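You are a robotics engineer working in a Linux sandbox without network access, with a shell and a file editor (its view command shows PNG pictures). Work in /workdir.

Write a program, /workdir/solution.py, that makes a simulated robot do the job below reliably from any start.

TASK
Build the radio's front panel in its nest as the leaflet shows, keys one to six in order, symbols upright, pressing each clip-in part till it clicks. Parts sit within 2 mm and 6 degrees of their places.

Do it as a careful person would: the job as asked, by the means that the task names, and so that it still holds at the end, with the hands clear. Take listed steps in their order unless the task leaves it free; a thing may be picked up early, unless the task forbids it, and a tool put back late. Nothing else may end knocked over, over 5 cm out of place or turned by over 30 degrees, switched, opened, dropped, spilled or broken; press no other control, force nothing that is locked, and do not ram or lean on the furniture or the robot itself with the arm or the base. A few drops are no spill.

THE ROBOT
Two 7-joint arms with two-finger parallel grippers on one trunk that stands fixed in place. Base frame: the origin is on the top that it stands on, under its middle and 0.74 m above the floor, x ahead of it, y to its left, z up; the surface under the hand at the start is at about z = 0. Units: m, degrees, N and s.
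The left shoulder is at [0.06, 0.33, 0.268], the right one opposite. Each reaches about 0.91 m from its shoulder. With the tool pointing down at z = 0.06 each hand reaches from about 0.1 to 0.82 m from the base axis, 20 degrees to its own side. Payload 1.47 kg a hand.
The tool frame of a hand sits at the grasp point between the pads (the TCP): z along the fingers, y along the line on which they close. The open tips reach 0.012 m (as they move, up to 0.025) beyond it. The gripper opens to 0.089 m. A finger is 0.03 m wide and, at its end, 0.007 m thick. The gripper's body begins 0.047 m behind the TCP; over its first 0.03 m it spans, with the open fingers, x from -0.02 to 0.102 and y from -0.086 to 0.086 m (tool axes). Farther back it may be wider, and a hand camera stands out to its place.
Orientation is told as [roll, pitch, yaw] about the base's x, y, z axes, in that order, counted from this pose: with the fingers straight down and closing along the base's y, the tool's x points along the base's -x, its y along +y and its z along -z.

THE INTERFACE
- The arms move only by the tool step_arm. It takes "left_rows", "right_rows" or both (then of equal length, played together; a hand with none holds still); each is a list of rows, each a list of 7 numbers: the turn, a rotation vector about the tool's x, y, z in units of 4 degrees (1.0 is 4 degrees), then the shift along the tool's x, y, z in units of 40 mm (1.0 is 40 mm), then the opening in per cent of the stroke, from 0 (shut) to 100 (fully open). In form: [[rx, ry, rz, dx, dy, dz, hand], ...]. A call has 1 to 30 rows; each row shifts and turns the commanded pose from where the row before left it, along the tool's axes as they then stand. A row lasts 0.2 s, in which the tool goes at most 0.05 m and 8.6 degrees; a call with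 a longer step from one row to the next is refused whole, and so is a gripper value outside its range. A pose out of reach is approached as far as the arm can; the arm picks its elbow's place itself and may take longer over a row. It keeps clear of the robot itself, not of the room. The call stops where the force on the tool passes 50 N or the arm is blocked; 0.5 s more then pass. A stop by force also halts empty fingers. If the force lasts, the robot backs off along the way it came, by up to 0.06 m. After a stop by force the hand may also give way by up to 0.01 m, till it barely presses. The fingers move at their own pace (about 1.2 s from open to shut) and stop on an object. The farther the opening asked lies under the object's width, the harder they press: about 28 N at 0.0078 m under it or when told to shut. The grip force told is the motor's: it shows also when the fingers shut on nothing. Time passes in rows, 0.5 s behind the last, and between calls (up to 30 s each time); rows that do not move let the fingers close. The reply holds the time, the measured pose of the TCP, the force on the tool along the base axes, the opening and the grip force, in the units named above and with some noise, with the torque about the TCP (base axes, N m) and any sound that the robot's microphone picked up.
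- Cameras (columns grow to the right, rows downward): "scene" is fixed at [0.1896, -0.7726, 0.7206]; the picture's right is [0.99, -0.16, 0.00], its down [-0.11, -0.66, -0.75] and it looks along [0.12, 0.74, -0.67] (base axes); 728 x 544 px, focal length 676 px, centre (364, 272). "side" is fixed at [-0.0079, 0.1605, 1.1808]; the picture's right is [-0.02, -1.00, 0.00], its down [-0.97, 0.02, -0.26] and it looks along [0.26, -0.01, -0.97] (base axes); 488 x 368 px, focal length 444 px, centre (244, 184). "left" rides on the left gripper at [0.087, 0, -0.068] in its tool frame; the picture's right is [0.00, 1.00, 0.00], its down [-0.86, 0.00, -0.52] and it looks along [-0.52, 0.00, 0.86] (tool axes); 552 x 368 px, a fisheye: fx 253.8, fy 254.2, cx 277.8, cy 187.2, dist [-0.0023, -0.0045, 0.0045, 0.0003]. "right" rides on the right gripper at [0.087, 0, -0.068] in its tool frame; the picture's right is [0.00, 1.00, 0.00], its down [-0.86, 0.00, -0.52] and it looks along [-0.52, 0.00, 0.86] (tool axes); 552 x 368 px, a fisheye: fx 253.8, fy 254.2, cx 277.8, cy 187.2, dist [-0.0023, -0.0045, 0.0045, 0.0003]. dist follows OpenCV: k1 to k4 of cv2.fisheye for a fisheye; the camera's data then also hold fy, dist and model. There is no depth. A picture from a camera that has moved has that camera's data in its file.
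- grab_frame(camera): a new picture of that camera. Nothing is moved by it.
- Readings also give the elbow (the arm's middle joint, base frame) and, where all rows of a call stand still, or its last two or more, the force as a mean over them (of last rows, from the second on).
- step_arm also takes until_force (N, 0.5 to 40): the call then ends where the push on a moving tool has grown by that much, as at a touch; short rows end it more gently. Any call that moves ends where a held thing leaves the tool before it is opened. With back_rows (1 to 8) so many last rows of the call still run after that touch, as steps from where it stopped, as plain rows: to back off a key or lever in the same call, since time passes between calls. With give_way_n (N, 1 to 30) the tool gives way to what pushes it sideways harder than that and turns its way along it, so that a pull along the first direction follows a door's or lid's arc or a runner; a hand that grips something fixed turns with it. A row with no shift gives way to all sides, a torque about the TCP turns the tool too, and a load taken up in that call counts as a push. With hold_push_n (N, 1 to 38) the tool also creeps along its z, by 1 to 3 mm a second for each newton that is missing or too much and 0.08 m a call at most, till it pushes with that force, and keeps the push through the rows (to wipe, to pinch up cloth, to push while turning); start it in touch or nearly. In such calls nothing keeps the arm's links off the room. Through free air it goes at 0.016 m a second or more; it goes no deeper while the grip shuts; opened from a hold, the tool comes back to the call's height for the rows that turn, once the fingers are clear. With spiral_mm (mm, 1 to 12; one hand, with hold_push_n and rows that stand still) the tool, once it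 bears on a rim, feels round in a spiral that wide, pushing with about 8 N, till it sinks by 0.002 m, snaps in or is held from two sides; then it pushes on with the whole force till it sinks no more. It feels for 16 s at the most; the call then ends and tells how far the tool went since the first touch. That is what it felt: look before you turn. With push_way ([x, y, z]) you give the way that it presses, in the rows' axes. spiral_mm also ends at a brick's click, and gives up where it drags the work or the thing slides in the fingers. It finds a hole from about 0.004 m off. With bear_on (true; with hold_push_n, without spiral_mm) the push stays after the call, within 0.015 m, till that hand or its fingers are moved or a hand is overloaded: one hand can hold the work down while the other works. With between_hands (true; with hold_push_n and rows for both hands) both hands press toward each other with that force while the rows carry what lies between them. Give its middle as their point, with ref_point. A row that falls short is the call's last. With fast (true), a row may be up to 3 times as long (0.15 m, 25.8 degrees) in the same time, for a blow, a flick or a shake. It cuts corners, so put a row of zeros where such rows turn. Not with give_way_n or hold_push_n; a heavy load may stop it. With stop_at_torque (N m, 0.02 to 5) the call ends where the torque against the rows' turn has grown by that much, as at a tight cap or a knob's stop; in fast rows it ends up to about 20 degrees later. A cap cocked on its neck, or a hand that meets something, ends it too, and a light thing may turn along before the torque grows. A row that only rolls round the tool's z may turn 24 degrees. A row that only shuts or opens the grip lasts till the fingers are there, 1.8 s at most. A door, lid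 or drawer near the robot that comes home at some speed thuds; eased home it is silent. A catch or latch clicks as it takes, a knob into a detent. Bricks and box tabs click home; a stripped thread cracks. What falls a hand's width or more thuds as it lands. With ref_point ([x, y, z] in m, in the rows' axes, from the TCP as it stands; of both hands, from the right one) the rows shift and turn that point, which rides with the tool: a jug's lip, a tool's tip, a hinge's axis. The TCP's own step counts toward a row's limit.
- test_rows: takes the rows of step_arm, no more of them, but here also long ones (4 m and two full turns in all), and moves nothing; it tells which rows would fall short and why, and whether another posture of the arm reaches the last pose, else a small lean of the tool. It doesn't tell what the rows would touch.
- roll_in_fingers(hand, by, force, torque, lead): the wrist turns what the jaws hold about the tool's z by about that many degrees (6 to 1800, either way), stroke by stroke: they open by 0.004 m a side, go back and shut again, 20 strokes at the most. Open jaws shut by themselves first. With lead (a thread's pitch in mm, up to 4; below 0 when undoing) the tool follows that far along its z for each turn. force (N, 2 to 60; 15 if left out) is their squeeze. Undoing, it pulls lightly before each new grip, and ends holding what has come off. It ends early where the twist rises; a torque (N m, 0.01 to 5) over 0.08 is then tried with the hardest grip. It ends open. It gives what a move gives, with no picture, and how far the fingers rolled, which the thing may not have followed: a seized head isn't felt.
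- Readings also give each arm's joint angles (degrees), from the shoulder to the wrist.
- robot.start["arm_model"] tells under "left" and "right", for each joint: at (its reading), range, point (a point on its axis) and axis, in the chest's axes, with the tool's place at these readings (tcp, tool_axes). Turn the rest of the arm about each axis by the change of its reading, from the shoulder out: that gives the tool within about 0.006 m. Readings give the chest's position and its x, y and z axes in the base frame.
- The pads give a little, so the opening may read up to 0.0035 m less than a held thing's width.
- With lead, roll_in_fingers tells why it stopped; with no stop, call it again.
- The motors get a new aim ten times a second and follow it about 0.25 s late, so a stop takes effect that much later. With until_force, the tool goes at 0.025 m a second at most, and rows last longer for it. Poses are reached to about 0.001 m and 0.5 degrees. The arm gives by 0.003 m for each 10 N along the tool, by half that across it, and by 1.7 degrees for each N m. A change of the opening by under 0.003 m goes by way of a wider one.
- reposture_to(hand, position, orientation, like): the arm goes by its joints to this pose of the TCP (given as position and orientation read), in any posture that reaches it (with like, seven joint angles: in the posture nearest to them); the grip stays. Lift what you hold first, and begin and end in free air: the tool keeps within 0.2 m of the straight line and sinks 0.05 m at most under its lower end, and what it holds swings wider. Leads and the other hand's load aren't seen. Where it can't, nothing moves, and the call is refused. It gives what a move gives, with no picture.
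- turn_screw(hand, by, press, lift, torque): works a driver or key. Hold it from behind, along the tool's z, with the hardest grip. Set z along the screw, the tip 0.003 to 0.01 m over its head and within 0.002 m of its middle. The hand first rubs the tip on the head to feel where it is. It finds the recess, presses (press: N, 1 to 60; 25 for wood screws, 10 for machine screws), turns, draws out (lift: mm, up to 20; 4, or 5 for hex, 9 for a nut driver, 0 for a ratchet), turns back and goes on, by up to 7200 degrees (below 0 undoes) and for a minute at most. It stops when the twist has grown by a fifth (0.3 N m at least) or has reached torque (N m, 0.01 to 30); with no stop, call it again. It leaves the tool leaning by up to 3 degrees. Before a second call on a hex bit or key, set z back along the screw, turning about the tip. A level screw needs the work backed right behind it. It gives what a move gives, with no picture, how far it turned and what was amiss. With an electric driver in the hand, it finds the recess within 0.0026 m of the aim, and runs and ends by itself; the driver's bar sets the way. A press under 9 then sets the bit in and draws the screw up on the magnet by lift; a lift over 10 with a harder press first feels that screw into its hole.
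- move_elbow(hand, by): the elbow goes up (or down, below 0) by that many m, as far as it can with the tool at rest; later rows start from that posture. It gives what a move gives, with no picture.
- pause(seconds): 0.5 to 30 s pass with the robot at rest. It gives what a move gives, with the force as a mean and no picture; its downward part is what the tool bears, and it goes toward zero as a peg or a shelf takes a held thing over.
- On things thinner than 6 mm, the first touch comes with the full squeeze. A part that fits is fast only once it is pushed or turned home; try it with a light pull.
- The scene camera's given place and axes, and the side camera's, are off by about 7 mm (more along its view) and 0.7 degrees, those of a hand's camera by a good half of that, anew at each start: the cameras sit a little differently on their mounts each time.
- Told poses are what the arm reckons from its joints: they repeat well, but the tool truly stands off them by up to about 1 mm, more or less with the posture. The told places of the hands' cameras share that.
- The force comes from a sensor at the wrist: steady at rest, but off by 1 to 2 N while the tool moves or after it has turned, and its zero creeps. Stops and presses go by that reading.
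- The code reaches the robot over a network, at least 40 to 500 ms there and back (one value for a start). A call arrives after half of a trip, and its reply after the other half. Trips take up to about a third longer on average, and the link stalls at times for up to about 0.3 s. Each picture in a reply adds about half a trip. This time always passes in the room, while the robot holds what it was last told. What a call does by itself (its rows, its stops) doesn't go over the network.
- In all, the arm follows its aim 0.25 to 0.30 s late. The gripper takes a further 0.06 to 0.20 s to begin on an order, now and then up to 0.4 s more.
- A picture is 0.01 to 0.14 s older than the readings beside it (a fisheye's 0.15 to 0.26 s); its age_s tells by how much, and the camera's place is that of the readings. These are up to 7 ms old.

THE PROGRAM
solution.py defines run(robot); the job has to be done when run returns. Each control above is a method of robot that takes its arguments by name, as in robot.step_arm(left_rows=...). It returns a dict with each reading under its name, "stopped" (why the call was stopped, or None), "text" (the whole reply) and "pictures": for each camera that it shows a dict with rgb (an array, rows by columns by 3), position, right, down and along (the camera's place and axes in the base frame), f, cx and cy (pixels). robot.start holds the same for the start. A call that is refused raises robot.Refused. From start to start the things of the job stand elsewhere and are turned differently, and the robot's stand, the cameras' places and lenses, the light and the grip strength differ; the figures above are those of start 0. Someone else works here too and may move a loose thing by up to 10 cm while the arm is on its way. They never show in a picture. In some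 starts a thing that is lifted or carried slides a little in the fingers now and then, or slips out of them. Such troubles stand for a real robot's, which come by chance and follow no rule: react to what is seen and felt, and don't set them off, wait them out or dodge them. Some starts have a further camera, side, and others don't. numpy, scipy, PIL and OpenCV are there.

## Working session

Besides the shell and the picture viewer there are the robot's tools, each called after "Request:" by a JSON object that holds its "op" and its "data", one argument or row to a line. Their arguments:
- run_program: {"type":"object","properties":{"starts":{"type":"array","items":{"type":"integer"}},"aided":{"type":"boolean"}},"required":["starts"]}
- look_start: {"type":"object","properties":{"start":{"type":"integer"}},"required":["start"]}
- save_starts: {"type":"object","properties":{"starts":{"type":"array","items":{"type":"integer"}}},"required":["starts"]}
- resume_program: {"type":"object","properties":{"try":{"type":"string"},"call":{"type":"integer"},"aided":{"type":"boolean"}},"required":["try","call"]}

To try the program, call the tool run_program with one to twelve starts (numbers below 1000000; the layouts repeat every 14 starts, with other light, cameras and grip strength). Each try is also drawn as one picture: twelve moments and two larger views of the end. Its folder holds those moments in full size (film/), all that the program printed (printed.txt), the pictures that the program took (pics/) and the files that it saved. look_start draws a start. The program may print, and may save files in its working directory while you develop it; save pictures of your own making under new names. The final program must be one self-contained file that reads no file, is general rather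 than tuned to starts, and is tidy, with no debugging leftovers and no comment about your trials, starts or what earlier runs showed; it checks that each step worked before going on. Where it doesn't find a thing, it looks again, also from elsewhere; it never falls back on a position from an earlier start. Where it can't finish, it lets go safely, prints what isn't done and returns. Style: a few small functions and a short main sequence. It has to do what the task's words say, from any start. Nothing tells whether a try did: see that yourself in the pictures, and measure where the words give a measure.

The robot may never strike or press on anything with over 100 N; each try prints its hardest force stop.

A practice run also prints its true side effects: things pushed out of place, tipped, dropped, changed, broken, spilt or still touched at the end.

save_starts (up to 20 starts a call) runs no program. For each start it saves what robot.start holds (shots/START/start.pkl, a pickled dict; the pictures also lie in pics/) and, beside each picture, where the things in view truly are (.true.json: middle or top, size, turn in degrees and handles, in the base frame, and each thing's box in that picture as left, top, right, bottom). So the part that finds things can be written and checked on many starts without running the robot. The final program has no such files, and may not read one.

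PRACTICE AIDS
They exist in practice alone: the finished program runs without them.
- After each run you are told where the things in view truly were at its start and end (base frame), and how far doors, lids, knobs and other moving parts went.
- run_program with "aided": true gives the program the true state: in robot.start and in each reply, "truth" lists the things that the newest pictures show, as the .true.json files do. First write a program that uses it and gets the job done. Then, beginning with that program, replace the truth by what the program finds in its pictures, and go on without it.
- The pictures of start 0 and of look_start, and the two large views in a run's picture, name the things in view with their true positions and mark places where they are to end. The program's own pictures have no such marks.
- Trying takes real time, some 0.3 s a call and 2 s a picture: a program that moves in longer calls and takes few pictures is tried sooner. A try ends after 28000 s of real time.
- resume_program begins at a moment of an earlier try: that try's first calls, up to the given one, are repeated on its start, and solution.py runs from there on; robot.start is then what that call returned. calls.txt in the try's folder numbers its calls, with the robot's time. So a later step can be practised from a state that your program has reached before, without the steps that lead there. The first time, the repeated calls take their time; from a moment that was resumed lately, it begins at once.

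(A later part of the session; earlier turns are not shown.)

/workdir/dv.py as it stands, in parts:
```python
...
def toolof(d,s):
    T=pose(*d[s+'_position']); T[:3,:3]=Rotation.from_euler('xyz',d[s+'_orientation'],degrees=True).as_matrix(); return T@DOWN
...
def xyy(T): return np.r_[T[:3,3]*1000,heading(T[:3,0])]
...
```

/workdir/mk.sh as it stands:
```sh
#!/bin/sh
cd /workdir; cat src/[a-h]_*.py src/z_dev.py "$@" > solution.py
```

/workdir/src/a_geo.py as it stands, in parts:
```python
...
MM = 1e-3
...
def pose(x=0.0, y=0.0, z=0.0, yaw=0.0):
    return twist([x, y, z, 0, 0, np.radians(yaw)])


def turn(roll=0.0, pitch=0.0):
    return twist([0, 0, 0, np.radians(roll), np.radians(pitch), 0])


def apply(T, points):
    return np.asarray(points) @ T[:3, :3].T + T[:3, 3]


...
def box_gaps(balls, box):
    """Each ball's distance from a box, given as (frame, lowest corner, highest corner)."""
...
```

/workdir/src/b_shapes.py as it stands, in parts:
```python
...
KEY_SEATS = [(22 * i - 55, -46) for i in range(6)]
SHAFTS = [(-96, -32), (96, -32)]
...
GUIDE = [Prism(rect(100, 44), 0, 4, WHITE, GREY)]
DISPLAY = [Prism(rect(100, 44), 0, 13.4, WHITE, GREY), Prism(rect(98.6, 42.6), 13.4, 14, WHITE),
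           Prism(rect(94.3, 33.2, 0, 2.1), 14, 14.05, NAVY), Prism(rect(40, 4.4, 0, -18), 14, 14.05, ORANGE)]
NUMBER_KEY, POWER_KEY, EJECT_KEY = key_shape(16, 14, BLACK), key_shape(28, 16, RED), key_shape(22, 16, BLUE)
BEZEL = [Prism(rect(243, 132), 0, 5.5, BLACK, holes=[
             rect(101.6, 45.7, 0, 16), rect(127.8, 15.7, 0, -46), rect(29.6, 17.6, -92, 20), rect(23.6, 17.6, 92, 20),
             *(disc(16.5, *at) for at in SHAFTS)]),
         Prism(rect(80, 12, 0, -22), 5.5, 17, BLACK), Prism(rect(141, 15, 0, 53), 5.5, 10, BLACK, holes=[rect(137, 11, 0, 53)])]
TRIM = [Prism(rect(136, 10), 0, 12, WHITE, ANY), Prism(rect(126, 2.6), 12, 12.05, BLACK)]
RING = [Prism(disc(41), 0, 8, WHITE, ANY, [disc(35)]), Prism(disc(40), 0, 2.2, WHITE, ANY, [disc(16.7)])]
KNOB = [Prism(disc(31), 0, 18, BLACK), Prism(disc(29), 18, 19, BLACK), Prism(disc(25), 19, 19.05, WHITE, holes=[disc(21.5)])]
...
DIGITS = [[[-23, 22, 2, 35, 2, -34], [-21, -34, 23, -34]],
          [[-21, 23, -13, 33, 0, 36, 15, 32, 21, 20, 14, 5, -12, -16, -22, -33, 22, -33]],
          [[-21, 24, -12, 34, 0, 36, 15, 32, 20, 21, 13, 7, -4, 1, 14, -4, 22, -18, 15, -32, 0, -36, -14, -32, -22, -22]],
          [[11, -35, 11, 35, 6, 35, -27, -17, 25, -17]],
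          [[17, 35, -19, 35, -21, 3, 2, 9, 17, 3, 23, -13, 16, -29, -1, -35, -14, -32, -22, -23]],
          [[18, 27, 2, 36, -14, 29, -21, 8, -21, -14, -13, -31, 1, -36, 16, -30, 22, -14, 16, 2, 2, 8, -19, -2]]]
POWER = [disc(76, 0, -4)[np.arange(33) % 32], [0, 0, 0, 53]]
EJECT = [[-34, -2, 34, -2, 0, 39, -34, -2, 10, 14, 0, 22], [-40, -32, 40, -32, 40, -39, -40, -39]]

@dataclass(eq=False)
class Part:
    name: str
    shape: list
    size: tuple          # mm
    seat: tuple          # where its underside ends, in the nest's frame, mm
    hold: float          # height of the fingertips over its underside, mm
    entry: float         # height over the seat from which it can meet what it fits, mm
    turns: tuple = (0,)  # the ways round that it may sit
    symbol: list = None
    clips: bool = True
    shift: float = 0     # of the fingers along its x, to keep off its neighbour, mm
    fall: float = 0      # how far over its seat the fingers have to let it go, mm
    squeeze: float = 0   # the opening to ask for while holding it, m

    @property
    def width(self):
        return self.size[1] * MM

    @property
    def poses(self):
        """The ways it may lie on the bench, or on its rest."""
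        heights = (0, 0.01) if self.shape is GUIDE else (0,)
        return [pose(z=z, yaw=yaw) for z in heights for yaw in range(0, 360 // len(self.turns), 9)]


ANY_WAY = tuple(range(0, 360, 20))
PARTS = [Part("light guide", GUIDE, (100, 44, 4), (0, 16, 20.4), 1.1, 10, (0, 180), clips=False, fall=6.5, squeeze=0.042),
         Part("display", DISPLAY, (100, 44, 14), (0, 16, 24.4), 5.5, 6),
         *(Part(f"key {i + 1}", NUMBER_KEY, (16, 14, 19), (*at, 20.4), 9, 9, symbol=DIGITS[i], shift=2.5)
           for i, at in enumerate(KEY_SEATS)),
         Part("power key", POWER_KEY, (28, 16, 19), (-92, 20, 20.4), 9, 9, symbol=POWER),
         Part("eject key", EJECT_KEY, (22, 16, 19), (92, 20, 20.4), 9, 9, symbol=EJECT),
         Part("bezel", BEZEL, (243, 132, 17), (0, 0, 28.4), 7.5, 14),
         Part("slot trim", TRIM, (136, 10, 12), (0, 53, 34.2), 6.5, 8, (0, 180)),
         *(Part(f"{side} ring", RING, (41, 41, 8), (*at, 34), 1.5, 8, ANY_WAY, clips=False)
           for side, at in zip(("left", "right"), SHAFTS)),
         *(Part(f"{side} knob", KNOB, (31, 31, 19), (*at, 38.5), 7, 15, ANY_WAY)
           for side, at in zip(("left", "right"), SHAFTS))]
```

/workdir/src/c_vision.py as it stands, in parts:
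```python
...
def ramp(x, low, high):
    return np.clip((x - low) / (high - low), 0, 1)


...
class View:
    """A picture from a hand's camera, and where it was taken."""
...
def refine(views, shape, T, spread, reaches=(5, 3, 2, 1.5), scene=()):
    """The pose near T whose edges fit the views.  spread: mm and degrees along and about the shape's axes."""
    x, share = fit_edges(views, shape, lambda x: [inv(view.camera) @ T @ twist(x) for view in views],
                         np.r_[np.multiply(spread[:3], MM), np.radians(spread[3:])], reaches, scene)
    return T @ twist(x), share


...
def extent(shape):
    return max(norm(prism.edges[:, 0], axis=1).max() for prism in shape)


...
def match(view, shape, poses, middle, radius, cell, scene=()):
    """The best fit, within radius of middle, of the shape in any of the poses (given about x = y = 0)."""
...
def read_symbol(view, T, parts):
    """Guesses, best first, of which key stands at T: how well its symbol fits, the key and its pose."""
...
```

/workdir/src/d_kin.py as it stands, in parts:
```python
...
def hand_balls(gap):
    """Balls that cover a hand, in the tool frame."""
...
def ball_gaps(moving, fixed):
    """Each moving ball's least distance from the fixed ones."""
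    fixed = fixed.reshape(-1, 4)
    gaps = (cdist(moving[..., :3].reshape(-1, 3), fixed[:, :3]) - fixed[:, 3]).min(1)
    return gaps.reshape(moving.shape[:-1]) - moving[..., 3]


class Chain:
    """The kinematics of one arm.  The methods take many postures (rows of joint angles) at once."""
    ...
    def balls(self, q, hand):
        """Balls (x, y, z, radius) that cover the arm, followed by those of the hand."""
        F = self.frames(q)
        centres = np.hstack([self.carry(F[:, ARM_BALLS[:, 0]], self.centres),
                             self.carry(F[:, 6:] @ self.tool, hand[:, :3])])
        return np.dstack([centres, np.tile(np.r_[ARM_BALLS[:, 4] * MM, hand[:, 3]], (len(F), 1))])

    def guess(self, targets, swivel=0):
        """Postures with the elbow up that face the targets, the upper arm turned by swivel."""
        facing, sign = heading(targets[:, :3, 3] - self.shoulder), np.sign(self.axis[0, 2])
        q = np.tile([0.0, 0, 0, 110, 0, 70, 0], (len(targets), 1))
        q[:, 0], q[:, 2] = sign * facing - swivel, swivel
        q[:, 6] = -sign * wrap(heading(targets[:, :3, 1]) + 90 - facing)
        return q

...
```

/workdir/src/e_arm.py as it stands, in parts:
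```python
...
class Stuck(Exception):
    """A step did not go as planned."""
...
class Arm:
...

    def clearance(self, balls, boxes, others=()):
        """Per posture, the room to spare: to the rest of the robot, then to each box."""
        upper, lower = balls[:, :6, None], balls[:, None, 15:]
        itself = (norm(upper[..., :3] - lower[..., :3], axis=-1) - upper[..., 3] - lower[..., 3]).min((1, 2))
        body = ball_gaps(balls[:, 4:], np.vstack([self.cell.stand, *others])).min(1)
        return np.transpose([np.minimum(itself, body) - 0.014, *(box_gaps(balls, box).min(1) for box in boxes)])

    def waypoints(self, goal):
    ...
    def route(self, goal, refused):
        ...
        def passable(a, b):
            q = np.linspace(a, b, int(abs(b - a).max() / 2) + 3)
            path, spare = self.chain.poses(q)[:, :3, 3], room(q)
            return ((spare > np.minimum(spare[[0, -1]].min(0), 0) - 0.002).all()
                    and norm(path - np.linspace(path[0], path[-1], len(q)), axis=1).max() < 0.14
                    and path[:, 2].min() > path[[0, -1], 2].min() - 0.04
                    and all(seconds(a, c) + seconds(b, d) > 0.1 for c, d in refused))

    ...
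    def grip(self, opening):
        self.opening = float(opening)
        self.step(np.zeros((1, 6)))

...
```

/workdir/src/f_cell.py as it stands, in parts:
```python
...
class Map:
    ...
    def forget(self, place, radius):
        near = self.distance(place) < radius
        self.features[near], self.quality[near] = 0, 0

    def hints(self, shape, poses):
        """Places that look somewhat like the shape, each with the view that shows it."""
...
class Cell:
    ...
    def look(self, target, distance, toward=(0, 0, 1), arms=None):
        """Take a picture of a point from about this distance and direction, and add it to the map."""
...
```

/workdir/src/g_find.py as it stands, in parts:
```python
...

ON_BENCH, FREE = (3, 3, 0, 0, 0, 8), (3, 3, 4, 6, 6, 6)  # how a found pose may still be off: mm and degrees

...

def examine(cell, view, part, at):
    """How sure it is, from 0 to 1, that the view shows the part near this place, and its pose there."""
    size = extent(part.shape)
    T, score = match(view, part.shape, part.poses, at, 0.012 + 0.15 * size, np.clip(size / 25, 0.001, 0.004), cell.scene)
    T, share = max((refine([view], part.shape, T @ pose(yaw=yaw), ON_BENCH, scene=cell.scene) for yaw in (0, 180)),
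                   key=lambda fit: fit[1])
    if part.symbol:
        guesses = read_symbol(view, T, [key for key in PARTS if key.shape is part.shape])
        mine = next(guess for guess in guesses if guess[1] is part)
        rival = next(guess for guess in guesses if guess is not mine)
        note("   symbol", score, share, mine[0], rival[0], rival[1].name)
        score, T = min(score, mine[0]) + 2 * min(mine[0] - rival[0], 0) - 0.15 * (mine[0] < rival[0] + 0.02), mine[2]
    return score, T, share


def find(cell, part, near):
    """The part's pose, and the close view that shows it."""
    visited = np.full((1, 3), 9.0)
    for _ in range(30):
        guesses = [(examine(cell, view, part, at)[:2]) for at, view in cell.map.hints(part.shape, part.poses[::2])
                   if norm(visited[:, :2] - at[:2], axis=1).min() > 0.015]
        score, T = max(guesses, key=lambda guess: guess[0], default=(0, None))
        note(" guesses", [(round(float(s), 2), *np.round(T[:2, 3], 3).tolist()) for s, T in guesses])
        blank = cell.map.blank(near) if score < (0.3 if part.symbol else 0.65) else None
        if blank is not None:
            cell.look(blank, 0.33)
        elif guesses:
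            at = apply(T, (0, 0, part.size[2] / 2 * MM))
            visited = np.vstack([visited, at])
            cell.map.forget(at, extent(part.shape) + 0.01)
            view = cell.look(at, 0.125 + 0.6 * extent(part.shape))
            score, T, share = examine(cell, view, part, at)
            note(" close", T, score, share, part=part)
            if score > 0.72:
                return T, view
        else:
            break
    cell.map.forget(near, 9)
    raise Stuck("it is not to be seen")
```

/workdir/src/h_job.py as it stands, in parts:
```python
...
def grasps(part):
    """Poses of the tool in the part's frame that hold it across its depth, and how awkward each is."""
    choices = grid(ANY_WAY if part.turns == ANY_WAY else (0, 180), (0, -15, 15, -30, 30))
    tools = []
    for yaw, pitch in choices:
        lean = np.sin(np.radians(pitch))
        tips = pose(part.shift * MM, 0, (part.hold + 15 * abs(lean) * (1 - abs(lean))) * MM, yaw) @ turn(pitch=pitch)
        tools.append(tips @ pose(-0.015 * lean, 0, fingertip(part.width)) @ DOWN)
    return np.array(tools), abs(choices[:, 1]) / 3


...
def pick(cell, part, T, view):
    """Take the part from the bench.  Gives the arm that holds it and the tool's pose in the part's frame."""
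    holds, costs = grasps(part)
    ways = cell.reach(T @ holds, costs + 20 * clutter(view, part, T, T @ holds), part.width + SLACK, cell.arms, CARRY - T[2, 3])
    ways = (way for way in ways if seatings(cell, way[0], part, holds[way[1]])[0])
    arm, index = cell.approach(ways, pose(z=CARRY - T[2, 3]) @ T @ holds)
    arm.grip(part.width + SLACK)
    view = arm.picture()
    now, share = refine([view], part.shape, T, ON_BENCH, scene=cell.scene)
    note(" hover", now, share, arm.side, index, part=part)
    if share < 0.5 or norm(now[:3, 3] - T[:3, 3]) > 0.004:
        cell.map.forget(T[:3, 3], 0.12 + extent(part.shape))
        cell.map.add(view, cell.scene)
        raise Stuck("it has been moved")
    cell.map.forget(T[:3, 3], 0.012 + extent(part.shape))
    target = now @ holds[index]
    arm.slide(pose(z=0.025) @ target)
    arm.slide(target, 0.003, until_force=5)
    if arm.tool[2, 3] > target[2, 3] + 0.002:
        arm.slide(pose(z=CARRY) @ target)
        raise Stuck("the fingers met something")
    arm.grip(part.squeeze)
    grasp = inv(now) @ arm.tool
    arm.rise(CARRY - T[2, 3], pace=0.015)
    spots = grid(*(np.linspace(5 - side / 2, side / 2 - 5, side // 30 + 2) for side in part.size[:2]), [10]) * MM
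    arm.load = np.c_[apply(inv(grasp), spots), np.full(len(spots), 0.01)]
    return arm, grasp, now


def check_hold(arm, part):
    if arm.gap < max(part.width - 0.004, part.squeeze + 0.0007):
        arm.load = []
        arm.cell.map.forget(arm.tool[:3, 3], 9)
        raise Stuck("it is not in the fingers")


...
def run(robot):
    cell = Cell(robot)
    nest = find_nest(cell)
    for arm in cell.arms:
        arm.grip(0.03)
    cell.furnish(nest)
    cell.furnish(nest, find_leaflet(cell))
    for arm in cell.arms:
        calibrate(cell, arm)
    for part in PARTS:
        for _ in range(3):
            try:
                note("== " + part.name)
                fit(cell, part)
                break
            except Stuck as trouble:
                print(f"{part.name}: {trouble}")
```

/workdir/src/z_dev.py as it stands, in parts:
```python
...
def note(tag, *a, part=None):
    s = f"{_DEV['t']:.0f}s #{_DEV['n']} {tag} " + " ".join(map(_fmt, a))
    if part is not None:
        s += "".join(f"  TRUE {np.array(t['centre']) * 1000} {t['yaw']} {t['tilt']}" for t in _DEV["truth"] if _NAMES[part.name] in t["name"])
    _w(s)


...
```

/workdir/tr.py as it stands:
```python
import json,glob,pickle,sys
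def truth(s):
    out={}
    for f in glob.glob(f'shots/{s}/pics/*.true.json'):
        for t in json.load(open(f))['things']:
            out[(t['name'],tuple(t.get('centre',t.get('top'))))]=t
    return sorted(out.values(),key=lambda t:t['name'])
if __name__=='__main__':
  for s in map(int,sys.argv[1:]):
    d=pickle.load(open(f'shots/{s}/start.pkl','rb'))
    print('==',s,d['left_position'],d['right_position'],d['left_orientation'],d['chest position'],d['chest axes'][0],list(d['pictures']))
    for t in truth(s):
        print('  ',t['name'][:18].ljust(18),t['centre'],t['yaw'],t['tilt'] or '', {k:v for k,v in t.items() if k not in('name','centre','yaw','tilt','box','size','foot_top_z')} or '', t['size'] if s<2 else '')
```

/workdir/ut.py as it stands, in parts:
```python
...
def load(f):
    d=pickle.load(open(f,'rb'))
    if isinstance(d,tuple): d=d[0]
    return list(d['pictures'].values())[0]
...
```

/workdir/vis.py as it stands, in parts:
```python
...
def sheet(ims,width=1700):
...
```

```bash
cd /workdir && grep -n "#7[5-7]\|#8[01] " /tmp/mock0/notes.txt | grep -v "symbol\|guesses" | cut -c1-200; tail -3 /tmp/mock0/notes.txt | cut -c1-200; cat >> dv.py <<'E'
def rv(d,n,mount=None):
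    "view n of a recorded run"
    s,p,l,tr=pickle.load(open(f'{d}/v{n:04d}.pkl','rb')); p['rgb']=cv2.imdecode(p['rgb'],1)
    if mount is None: mount=pickle.load(open(f'{d}/log.pkl','rb'))['cal'][s][0] if os.path.exists(f'{d}/log.pkl') else CAMERA
    v=View(p,toolof(l,s),mount,l[s+'_finger_gap'],np.zeros((0,4))); v.raw=p['rgb']; v.truth=tr; v.state=l; v.side=s; return v
E
python3 -c "
from dv import *
cv2.imwrite('v/a.png',sheet([rv('/tmp/mock0',n).raw[...,::-1] for n in (77,81,180)]))"
```

```text
70:      . #75 61.9 repo r [137.79  58.23  99.14] [-0.0, 16.0, 100.0] F[0.0, 0.0, 0.0] g47.6/0.1  
72:62s #77  close <106.8 -47.3 0.0 | 0.0 0.0 0.0> -0.150 0.000
87:66s #81  close <313.7 -1.3 0.0 | 0.0 0.0 180.0> 0.000 0.000
534s #577  guesses [(0.57, 0.4, -0.367), (0.52, 0.189, 0.253), (0.53, 0.711, 0.422), (0.49, 0.479, -0.076), (0.52, 0.099, 0.213), (0.5, -0.033, 0.66), (0.53, 0.54, 0.258), (0.51, 0.189, 0.457), (0.51,
      . #578 538.0 repo r [ 281.93 -155.69  370.74] [0.8, -4.7, -23.1] F[0.0, 0.0, 0.0] g19.6/0.1  
      . #579 540.6 repo r [ -18.08 -295.49  250.74] [0.0, 16.0, 140.0] F[0.0, 0.0, 0.0] g19.6/0.1  
```

View /workdir/v/a.png

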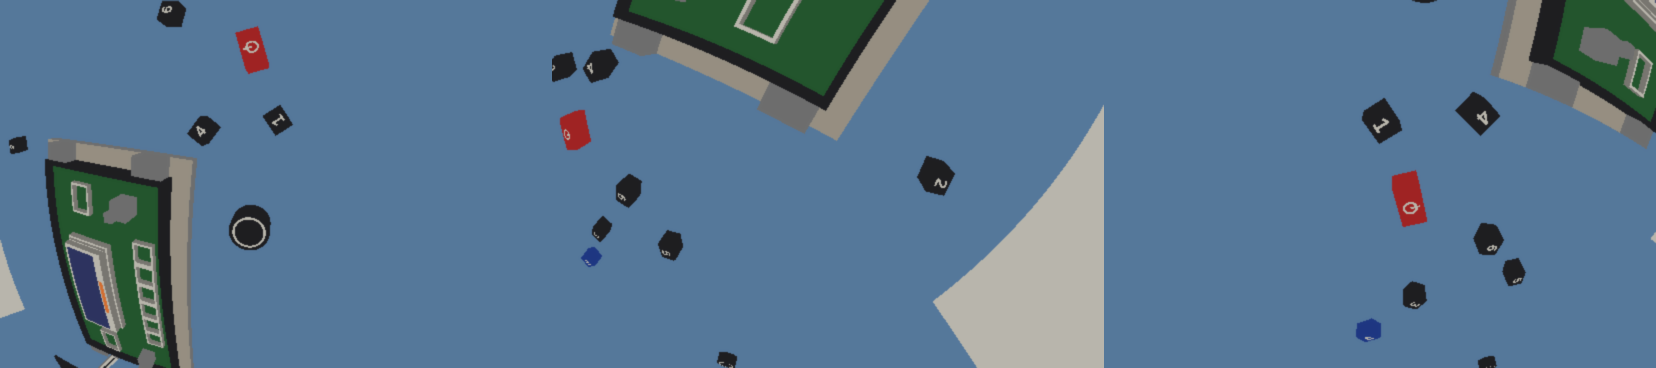

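```bash
cd /workdir && sed -n 71p /tmp/mock0/notes.txt; python3 -c "
from dv import *
v=rv('/tmp/mock0',77); at=np.array([.149,-.005,.0095]); p=PARTS[2]
N=pose(.287,.17,0,-90); L=N@pose(.03,.265)@LEAFLET_LEAN
for sc in ([],[(NEST_OUTLINE,N)],[(LEAFLET_OUTLINE,L)]):
  T,s=match(v,p.shape,p.poses,at,.015,.001,sc); print(xyy(T),s,v.eye)
d=pickle.load(open('shots/0/start.pkl','rb'))
for s in ('left','right'):
  b=Chain(d,s).balls(np.array(v.state[s+'_joint angles']),hand_balls(.03))[0]; print(v.state[s+'_joint angles'],(norm(b[:,:3]-v.eye,axis=1)-b[:,3]).min())
"
```

```text
62s #77    symbol 0.000 0.000 0.190 0.188 key 4
[149.  -5.   0. 135.] 0.9516407 [ 0.15 -0.01  0.19]
[149.  -5.   0. 135.] 0.9516407 [ 0.15 -0.01  0.19]
[149.  -5.   0. 135.] 0.9516407 [ 0.15 -0.01  0.19]
[64.87013895780458, -5.318131895583491, 12.568394972368964, 146.88860499496695, -32.07986429812706, 58.563735424137235, 139.1937414011186] -0.007920182886812524
[79.9780920830911, 8.277788723413835, 1.3131117568254638, 127.9728360797618, -6.139503059503795, 59.0927008817188, 165.140019074296] -0.007465552242011803
```

```bash
cd /workdir && python3 - <<'E'
s=open('src/e_arm.py').read()
s=s.replace('''    def clearance(self, balls, boxes, others=()):''','''    def clearance(self, balls, boxes, *others):''')
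s=s.replace('''        body = ball_gaps(balls[:, 4:], np.vstack([self.cell.stand, *others])).min(1)
        return np.transpose([np.minimum(itself, body) - 0.014, *(box_gaps(balls, box).min(1) for box in boxes)])
''','''        body = [itself, ball_gaps(balls[:, 5:], self.cell.stand).min(1), *(ball_gaps(balls, o).min(1) for o in others)]
        return np.transpose([np.min(body, 0) - 0.014, *(box_gaps(balls, box).min(1) for box in boxes)])
''')
s=s.replace('''            return ((spare > np.minimum(spare[[0, -1]].min(0), 0) - 0.002).all()''','''            return ((spare > np.minimum(spare[0], 0) - 0.003).all()''')
open('src/e_arm.py','w').write(s)
s=open('src/g_find.py').read()
a=s.index('def examine'); b=s.index('def find(cell')
s=s[:a]+'''def examine(cell, view, part, at):
    """How well, from 0 to 1, the view shows the part's shape near this place, and its pose there."""
    size = extent(part.shape)
    T, score = match(view, part.shape, part.poses, at, 0.012 + 0.15 * size, np.clip(size / 25, 0.001, 0.004), cell.scene)
    T, share = max((refine([view], part.shape, T @ pose(yaw=yaw), ON_BENCH, scene=cell.scene) for yaw in (0, 180)),
                   key=lambda fit: fit[1])
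    note("    examine", T, score, share)
    return (2 * score + share) / 3, T


def read_key(view, part, T):
    """How well this key's symbol fits the key at T, by how much better than any other, and its pose."""
    guesses = read_symbol(view, T, [key for key in PARTS if key.shape is part.shape])
    mine = next(guess for guess in guesses if guess[1] is part)
    rival = next(guess for guess in guesses if guess is not mine)
    note("    symbol", mine[0], rival[0], rival[1].name)
    return mine[0], mine[0] - rival[0], mine[2]


def best_guess(cell, part, visited):
    """Where the pictures so far show the part most likely to be, and how likely that is."""
    guesses = [(0, None)]
    for at, view in cell.map.hints(part.shape, part.poses[::2]):
        score, T = examine(cell, view, part, at)
        if part.symbol and score > LIKELY:
            lead = read_key(view, part, T)[1]
            score = LIKELY + 0.2 + lead * ramp(norm(view.eye - at), 0.4, 0.15)
        if all(norm(T[:2, 3] - place[:2]) > 0.012 for place in visited):
            guesses.append((score, apply(T, (0, 0, part.size[2] / 2 * MM))))
    return max(guesses, key=lambda guess: guess[0])


def find(cell, part, near):
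    """The part's pose, and the close view that shows it."""
    visited = []
    for _ in range(30):
        score, at = best_guess(cell, part, visited)
        note(" guess", score, at)
        blank = cell.map.blank(near) if score < LIKELY else None
        if blank is not None:
            cell.look(blank, 0.33)
        elif at is not None:
            visited.append(at)
            cell.map.forget(at, extent(part.shape) + 0.005)
            view = cell.look(at, 0.12 + 0.6 * extent(part.shape))
            score, T = examine(cell, view, part, at)
            symbol, lead, T = read_key(view, part, T) if part.symbol else (1, 1, T)
            note(" close", T, score, symbol, lead, part=part)
            if score > 0.72 and symbol > 0.75 and lead > 0.015:
                return T, view
        else:
            break
    cell.map.forget(near, 9)
    raise Stuck("it is not to be seen")


'''
s=s.replace("ON_BENCH, FREE =","LIKELY = 0.62\nON_BENCH, FREE =")
open('src/g_find.py','w').write(s)
E
cat > nt.sh <<'E'
#!/bin/sh
grep -v "^      \.\|    symbol\|    examine" $1/notes.txt | cut -c1-${2:-170}
E
chmod +x nt.sh; export OMP_NUM_THREADS=1 OPENBLAS_NUM_THREADS=1; (timeout 560 python3 -m cProfile -o /tmp/prof mock.py 0 &  timeout 560 python3 mock.py 1; wait); ./nt.sh /tmp/mock0 | grep "==\|close\|guess" | head -70; ./nt.sh /tmp/mock1 | tail -4;  python3 -c "
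import pstats; pstats.Stats('/tmp/prof').sort_stats('cumtime').print_stats(28)" | cut -c1-130 | tail -30
```

```text
35s #35 == light guide 
35s #35  guess 0.945 [ 0.39 -0.19  0.01]
38s #38  close <389.9 -192.0 10.0 | 0.0 0.0 71.9> 0.992 1 1
51s #55 == display 
51s #55  guess 0.951 [0.41 0.14 0.01]
55s #59  close <408.0 137.1 0.0 | 0.0 0.0 67.9> 0.957 1 1
70s #76 == key 1 
70s #76  guess 1.000 [ 0.15 -0.01  0.01]
76s #79  close <149.0 -4.9 0.0 | 0.0 0.0 -46.6> 0.951 0.908 0.285
88s #96 == key 2 
88s #96  guess 1.040 [0.43 0.05 0.01]
92s #100  close <434.1 45.0 0.0 | 0.0 0.0 -74.4> 0.948 0.939 0.255
104s #117 == key 3 
104s #117  guess 0.931 [ 0.2  -0.15  0.01]
107s #120  close <204.9 -153.9 0.0 | 0.0 0.0 -108.5> 0.946 0.937 0.208
127s #140 == key 4 
127s #140  guess 1.236 [0.2  0.01 0.01]
130s #143  close <200.0 10.0 0.0 | 0.0 0.0 -120.3> 0.950 0.927 0.418
142s #160 == key 5 
142s #160  guess 0.891 [ 0.29 -0.12  0.01]
145s #163  close <291.1 -115.0 0.0 | 0.0 0.0 -73.1> 0.949 0.935 0.122
158s #180 == key 6 
158s #180  guess 0.961 [ 0.24 -0.08  0.01]
160s #183  close <244.0 -77.9 0.0 | 0.0 0.0 -91.3> 0.948 0.945 0.119
173s #200 == power key 
173s #200  guess 1.000 [ 0.18 -0.05  0.01]
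175s #203  close <174.9 -51.9 0.0 | 0.0 0.0 -64.7> 0.951 0.942 0.176
191s #220 == eject key 
191s #220  guess 1.572 [ 0.17 -0.23  0.01]
194s #223  close <174.1 -232.0 0.0 | 0.0 0.0 46.5> 0.942 0.952 0.794
213s #241 == bezel 
213s #241  guess 0 None
216s #244  guess 0.976 [0.4  0.53 0.01]
219s #247  close <398.0 531.1 0.0 | 0.0 0.0 -180.0> 0.986 1 1
235s #264 == slot trim 
235s #264  guess 0.915 [0.36 0.38 0.01]
238s #267  close <360.5 363.2 0.0 | 0.0 0.0 169.8> 0.340 1 1
238s #267  guess 0.587 [0.55 0.28 0.01]
240s #270  guess 0.582 [0.55 0.03 0.01]
244s #274  guess 0.580 [0.55 0.06 0.01]
251s #278  guess 0.580 [0.55 0.06 0.01]
258s #282  guess 0.580 [0.55 0.06 0.01]
260s #285  guess 0.580 [0.55 0.06 0.01]
263s #288  guess 0.580 [0.55 0.06 0.01]
269s #292  guess 0.580 [0.55 0.07 0.01]
272s #295  guess 0.580 [0.55 0.07 0.01]
276s #299  guess 0.580 [0.55 0.07 0.01]
282s #303  guess 0.580 [0.55 0.07 0.01]
287s #307  guess 0.580 [0.55 0.07 0.01]
291s #310  guess 0.580 [0.55 0.07 0.01]
296s #314  guess 0.580 [0.55 0.07 0.01]
303s #319  guess 0.580 [0.55 0.07 0.01]
305s #322  guess 0.580 [0.55 0.07 0.01]
313s #326  guess 0.580 [0.55 0.07 0.01]
316s #330  close <553.0 85.2 0.0 | 0.0 0.0 90.9> 0.346 1 1
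316s #330  guess 0.395 [0.3  0.31 0.01]
319s #333  guess 0.395 [0.3  0.31 0.01]
320s #336  guess 0.395 [0.3  0.31 0.01]
322s #339  guess 0.395 [0.3  0.31 0.01]
326s #342  close <294.4 312.0 0.0 | 0.0 0.0 0.0> 0.320 1 1
326s #342  guess 0.392 [0.27 0.76 0.01]
329s #345  guess 0.392 [0.27 0.76 0.01]
330s #348  guess 0.392 [0.27 0.76 0.01]
332s #351  guess 0.392 [0.27 0.76 0.01]
337s #354  close <265.7 744.2 0.0 | 0.0 0.0 169.8> 0.343 1 1
337s #354  guess 0.506 [0.15 0.68 0.01]
339s #357  close <156.4 667.7 0.0 | 0.0 0.0 8.8> 0.286 1 1
339s #357  guess 0.372 [0.55 0.26 0.01]
343s #360  close <551.6 267.2 0.0 | 0.0 0.0 88.2> 0.343 1 1
343s #360  guess 0.467 [0.56 0.14 0.01]
453s #484  guess 0.564 [ 0.6  -0.1   0.01]
455s #487  guess 0.545 [ 0.61 -0.11  0.01]
457s #490  guess 0.761 [0.4  0.09 0.01]
460s #493  close <407.8 97.4 0.0 | 0.0 0.0 135.0> 0.519 1 1Traceback (most recent call last):
  File "<string>", line 2, in <module>
    import pstats; pstats.Stats('/tmp/prof').sort_stats('cumtime').print_stats(28)
                   ~~~~~~~~~~~~^^^^^^^^^^^^^
    self.init(arg)
    ~~~~~~~~~^^^^^
    self.load_stats(arg)
    ~~~~~~~~~~~~~~~^^^^^
    with open(arg, 'rb') as f:
         ~~~~^^^^^^^^^^^
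FileNotFoundError: [Errno 2] No such file or directory: '/tmp/prof'
```

```bash
cd /workdir && grep "#26[5-7] " /tmp/mock0/notes.txt | head -4| cut -c1-200; ./nt.sh /tmp/mock1 | grep "==\|close" | head -50;  python3 -c "
from dv import *
v=rv('/tmp/mock0',267); print(v.eye)
cv2.imwrite('v/a.png',sheet([rv('/tmp/mock0',n).raw[...,::-1] for n in (267,)]))"
```

```text
      . #265 237.1 repo l [349.75 319.07  78.28] [0.0, 16.0, -100.0] F[0.0, 0.0, 0.0] g132.0/0.1  
238s #267     examine <360.5 363.2 0.0 | 0.0 0.0 169.8> 0.423 0.174
238s #267  close <360.5 363.2 0.0 | 0.0 0.0 169.8> 0.340 1 1
238s #267     examine <299.9 312.0 0.0 | 0.0 0.0 1.6> 0.546 0.094
39s #37 == light guide 
42s #40  close <414.2 113.9 0.0 | 0.0 0.0 135.0> 0.436 1 1
46s #46  close <615.9 -361.0 10.0 | 0.0 0.0 122.0> 0.968 1 1
58s #63 == display 
75s #76  close <708.9 -264.0 0.0 | 0.0 0.0 179.0> 0.989 1 1
90s #93 == key 1 
93s #97  close <389.0 -352.1 0.0 | 0.0 0.0 -96.6> 0.944 0.906 0.284
106s #114 == key 2 
108s #117  close <426.1 -120.1 0.0 | 0.0 0.0 -76.8> 0.951 0.944 0.238
121s #134 == key 3 
124s #137  close <536.9 -275.0 0.0 | 0.0 0.0 -133.4> 0.948 0.941 0.214
136s #154 == key 4 
140s #158  close <352.9 -388.0 0.0 | 0.0 0.0 -71.7> 0.930 0.923 0.397
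152s #175 == key 5 
156s #179  close <420.0 -291.0 0.0 | 0.0 0.0 36.3> 0.953 0.924 0.118
170s #196 == key 6 
172s #199  close <546.9 -229.9 0.0 | 0.0 0.0 -39.6> 0.946 0.954 0.141
184s #216 == power key 
188s #220  close <347.0 -455.0 0.0 | 0.0 0.0 -29.5> 0.945 0.941 0.167
202s #237 == eject key 
205s #240  close <511.0 -490.9 0.0 | 0.0 0.0 -44.4> 0.944 0.947 0.783
217s #257 == bezel 
220s #260  close <188.0 206.0 0.0 | 0.0 0.0 20.0> 0.966 1 1
238s #280 == slot trim 
242s #283  close <154.5 -292.8 0.0 | 0.0 0.0 164.6> 0.279 1 1
310s #337  close <424.1 76.4 0.0 | 0.0 0.0 135.4> 0.304 1 1
320s #349  close <406.6 -279.4 0.0 | 0.0 0.0 99.0> 0.287 1 1
331s #364  close <203.2 -57.2 0.0 | 0.0 0.0 45.0> 0.298 1 1
340s #376  close <608.1 -120.2 0.0 | 0.0 0.0 170.2> 0.367 1 1
340s #376 == slot trim 
351s #391  close <203.6 -57.2 0.0 | 0.0 0.0 45.2> 0.339 1 1
400s #435  close <406.3 92.5 0.0 | 0.0 0.0 134.9> 0.342 1 1
444s #475 == slot trim 
450s #481  close <176.2 -321.3 0.0 | 0.0 0.0 -48.6> 0.300 1 1
460s #493  close <407.8 97.4 0.0 | 0.0 0.0 135.0> 0.519 1 1
[0.36 0.38 0.17]
```

View /workdir/v/a.png

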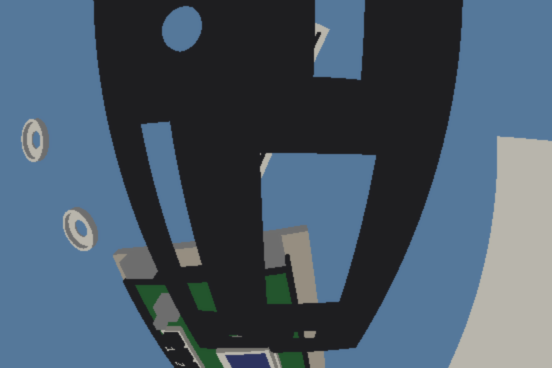

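```bash
cd /workdir && python3 - <<'E'
s=open('/workdir/src/b_shapes.py').read()
i=s.index('@dataclass')
s=s[:i]+'''@dataclass(eq=False)
class Part:
    """A part and how it is fitted.  Lengths are in mm."""

    name: str
    shape: list
    size: tuple
    seat: tuple          # where its underside ends, in the nest's frame
    tips: tuple          # where the fingertips hold it, in its own frame
    across: float        # its width there
    entry: float         # the height over its seat from which it can meet what it fits
    turns: tuple = (0,)  # the ways round that it may sit
    symbol: list = None
    clips: bool = True
    fall: float = 0      # how far over its seat the fingers have to let it go
    squeeze: float = 10  # how much narrower than it the fingers are told to close

    @property
    def width(self):
        return self.across * MM

    @property
    def poses(self):
        """The ways it may lie on the bench, or on its rest."""
        heights = (0, 0.01) if self.shape is GUIDE else (0,)
        return [pose(z=z, yaw=yaw) for z in heights for yaw in range(0, 360 // len(self.turns), 15 if self.symbol else 6)]


ANY_WAY = tuple(range(0, 360, 20))
PARTS = [Part("light guide", GUIDE, (100, 44, 4), (0, 16, 20.4), (0, 0, 1.1), 44, 10, (0, 180), clips=False, fall=6.5, squeeze=2),
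         Part("display", DISPLAY, (100, 44, 14), (0, 16, 24.4), (0, 0, 5.5), 44, 6),
         *(Part(f"key {i + 1}", NUMBER_KEY, (16, 14, 19), (*at, 20.4), (2.5, 0, 9), 14, 9, symbol=DIGITS[i])
           for i, at in enumerate(KEY_SEATS)),
         Part("power key", POWER_KEY, (28, 16, 19), (-92, 20, 20.4), (0, 0, 9), 16, 9, symbol=POWER),
         Part("eject key", EJECT_KEY, (22, 16, 19), (92, 20, 20.4), (0, 0, 9), 16, 9, symbol=EJECT),
         Part("bezel", BEZEL, (243, 132, 17), (0, 0, 28.4), (0, -22, 7.5), 12, 14),
         Part("slot trim", TRIM, (136, 10, 12), (0, 53, 34.2), (0, 0, 6.5), 10, 8, (0, 180)),
         *(Part(f"{side} ring", RING, (41, 41, 8), (*at, 34), (0, 0, 1.5), 41, 8, ANY_WAY, clips=False)
           for side, at in zip(("left", "right"), SHAFTS)),
         *(Part(f"{side} knob", KNOB, (31, 31, 19), (*at, 38.5), (0, 0, 8), 31, 15, ANY_WAY)
           for side, at in zip(("left", "right"), SHAFTS))]


'''
open('/workdir/src/b_shapes.py','w').write(s)
s=open('/workdir/src/h_job.py').read()
s=s.replace("tips = pose(part.shift * MM, 0, (part.hold + 15 * abs(lean) * (1 - abs(lean))) * MM, yaw) @ turn(pitch=pitch)",
"tips = pose(*np.add(part.tips, (0, 0, 15 * abs(lean) * (1 - abs(lean)))) * MM, yaw) @ turn(pitch=pitch)")
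s=s.replace("arm.grip(part.squeeze)","arm.grip(part.width - part.squeeze * MM)")
s=s.replace("if arm.gap < max(part.width - 0.004, part.squeeze + 0.0007):","if arm.gap < arm.opening + 0.0008:")
open('/workdir/src/h_job.py','w').write(s)
s=open('/workdir/src/g_find.py').read()
s=s.replace("for _ in range(30):","for _ in range(12):")
open('/workdir/src/g_find.py','w').write(s)
E
sed -i 's/for _ in range(3):$/for _ in range(2):/' src/h_job.py; ./mk.sh
```

```text
(no output)
```

Request:
{"op": "run_program", "data": {
  "starts": [0,1],
  "aided": true
}}

```text
start 0: the program ran to its end; ended at 1184 s after 555 calls; force stops 15, the hardest at 75 N; side effects: fascia knob1 is still touched; fascia leaflet is still touched; picture: runs/015_start0/film.png
truly, at the start (base frame, m): white light guide middle [0.39, -0.192, 0.012], turned -108.0 degrees; silver knob ring middle [0.168, 0.331, 0.004], turned -47.0 degrees; silver knob ring middle [0.135, 0.424, 0.004], turned -3.0 degrees; display middle [0.408, 0.137, 0.007], turned 68.0 degrees; number one key middle [0.149, -0.005, 0.01], turned -47.0 degrees; number two key middle [0.434, 0.045, 0.01], turned -74.0 degrees; number three key middle [0.205, -0.154, 0.01], turned -109.0 degrees; number four key middle [0.2, 0.01, 0.01], turned -120.0 degrees; number five key middle [0.291, -0.115, 0.01], turned -72.0 degrees; number six key middle [0.244, -0.078, 0.01], turned -91.0 degrees; red power key middle [0.175, -0.052, 0.01], turned -65.0 degrees; blue eject key middle [0.174, -0.232, 0.01], turned 47.0 degrees; black bezel middle [0.398, 0.531, 0.009], turned 180.0 degrees; silver slot trim middle [0.361, 0.382, 0.006], turned 56.0 degrees; black fascia knob middle [0.156, 0.078,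 0.01], turned 6.0 degrees; black fascia knob middle [0.4, -0.369, 0.01], turned -71.0 degrees
truly, at the end (base frame, m): white light guide middle [0.39, -0.193, 0.012], turned -108.0 degrees; silver knob ring middle [0.255, 0.265, 0.038], turned -15.0 degrees; silver knob ring middle [0.255, 0.074, 0.038], turned -50.0 degrees; display middle [0.303, 0.17, 0.031], turned -90.0 degrees; number one key middle [0.241, 0.225, 0.03], turned -90.0 degrees; number two key middle [0.241, 0.203, 0.03], turned -90.0 degrees; number three key middle [0.241, 0.181, 0.03], turned -90.0 degrees; number four key middle [0.241, 0.159, 0.03], turned -90.0 degrees; number five key middle [0.241, 0.137, 0.03], turned -90.0 degrees; number six key middle [0.241, 0.115, 0.03], turned -90.0 degrees; red power key middle [0.307, 0.262, 0.03], turned -90.0 degrees; blue eject key middle [0.307, 0.078, 0.03], turned -90.0 degrees; black bezel middle [0.287, 0.17, 0.037], turned -90.0 degrees; silver slot trim middle [0.34, 0.17, 0.04], turned 90.0 degrees; black fascia knob middle [0.431, -0.41, 0.015], turned -180.0 degrees; black fascia knob middle [0.572, -0.277, 0.08], turned -82.0 degrees
light guide: no hand can get there
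light guide: it is not in the fingers
key 2: it is not to be seen
key 4: it is not to be seen
right ring: no hand can get there
left knob: no hand can get there
left knob: no hand can get there
right knob: no hand can get there
right knob: no hand can get there
dev: robot time 1184.2 real 2065 cpu 751

start 1: the program ran to its end; ended at 1270 s after 559 calls; force stops 0; side effects: none; picture: runs/015_start1/film.png
truly, at the start (base frame, m): white light guide middle [0.616, -0.361, 0.012], turned -58.0 degrees; silver knob ring middle [-0.065, -0.116, 0.004], turned 173.0 degrees; silver knob ring middle [0.085, -0.146, 0.004], turned 110.0 degrees; display middle [0.709, -0.264, 0.007], turned 179.0 degrees; number one key middle [0.389, -0.352, 0.01], turned -96.0 degrees; number two key middle [0.426, -0.12, 0.01], turned -76.0 degrees; number three key middle [0.537, -0.275, 0.01], turned -133.0 degrees; number four key middle [0.353, -0.388, 0.01], turned -72.0 degrees; number five key middle [0.42, -0.291, 0.01], turned 37.0 degrees; number six key middle [0.547, -0.23, 0.01], turned -40.0 degrees; red power key middle [0.347, -0.455, 0.01], turned -30.0 degrees; blue eject key middle [0.511, -0.491, 0.01], turned -45.0 degrees; black bezel middle [0.188, 0.206, 0.009], turned 20.0 degrees; silver slot trim middle [0.171, -0.307, 0.006], turned -54.0 degrees; black fascia knob middle [0.479, -0.537, 0.01], turned 165.0 degrees; black fascia knob middle [0.269, -0.392, 0.01], turned -12.0 degrees
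truly, at the end (base frame, m): white light guide middle [0.306, -0.16, 0.022], turned -45.0 degrees; silver knob ring middle [0.34, -0.263, 0.038], turned 22.0 degrees; silver knob ring middle [0.204, -0.126, 0.038], turned 124.0 degrees; display middle [0.306, -0.16, 0.031], turned -45.0 degrees; number one key middle [0.389, -0.351, 0.01], turned -95.0 degrees; number two key middle [0.239, -0.181, 0.03], turned -45.0 degrees; number three key middle [0.255, -0.197, 0.03], turned -45.0 degrees; number four key middle [0.27, -0.212, 0.03], turned -45.0 degrees; number five key middle [0.42, -0.289, 0.01], turned 36.0 degrees; number six key middle [0.301, -0.243, 0.03], turned -45.0 degrees; red power key middle [0.244, -0.093, 0.03], turned -45.0 degrees; blue eject key middle [0.374, -0.223, 0.03], turned -45.0 degrees; black bezel middle [0.295, -0.172, 0.037], turned -45.0 degrees; silver slot trim middle [0.171, -0.307, 0.006], turned -54.0 degrees; black fascia knob middle [0.34, -0.262, 0.048], turned -131.0 degrees; black fascia knob middle [0.204, -0.127, 0.048], turned 75.0 degrees
key 1: it does not go into its seat
key 1: no hand can get there
key 2: it is not in the fingers
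key 5: it does not go into its seat
key 5: it is not to be seen
slot trim: no hand can get there
slot trim: no hand can get there
dev: robot time 1270.3 real 1777 cpu 461
```

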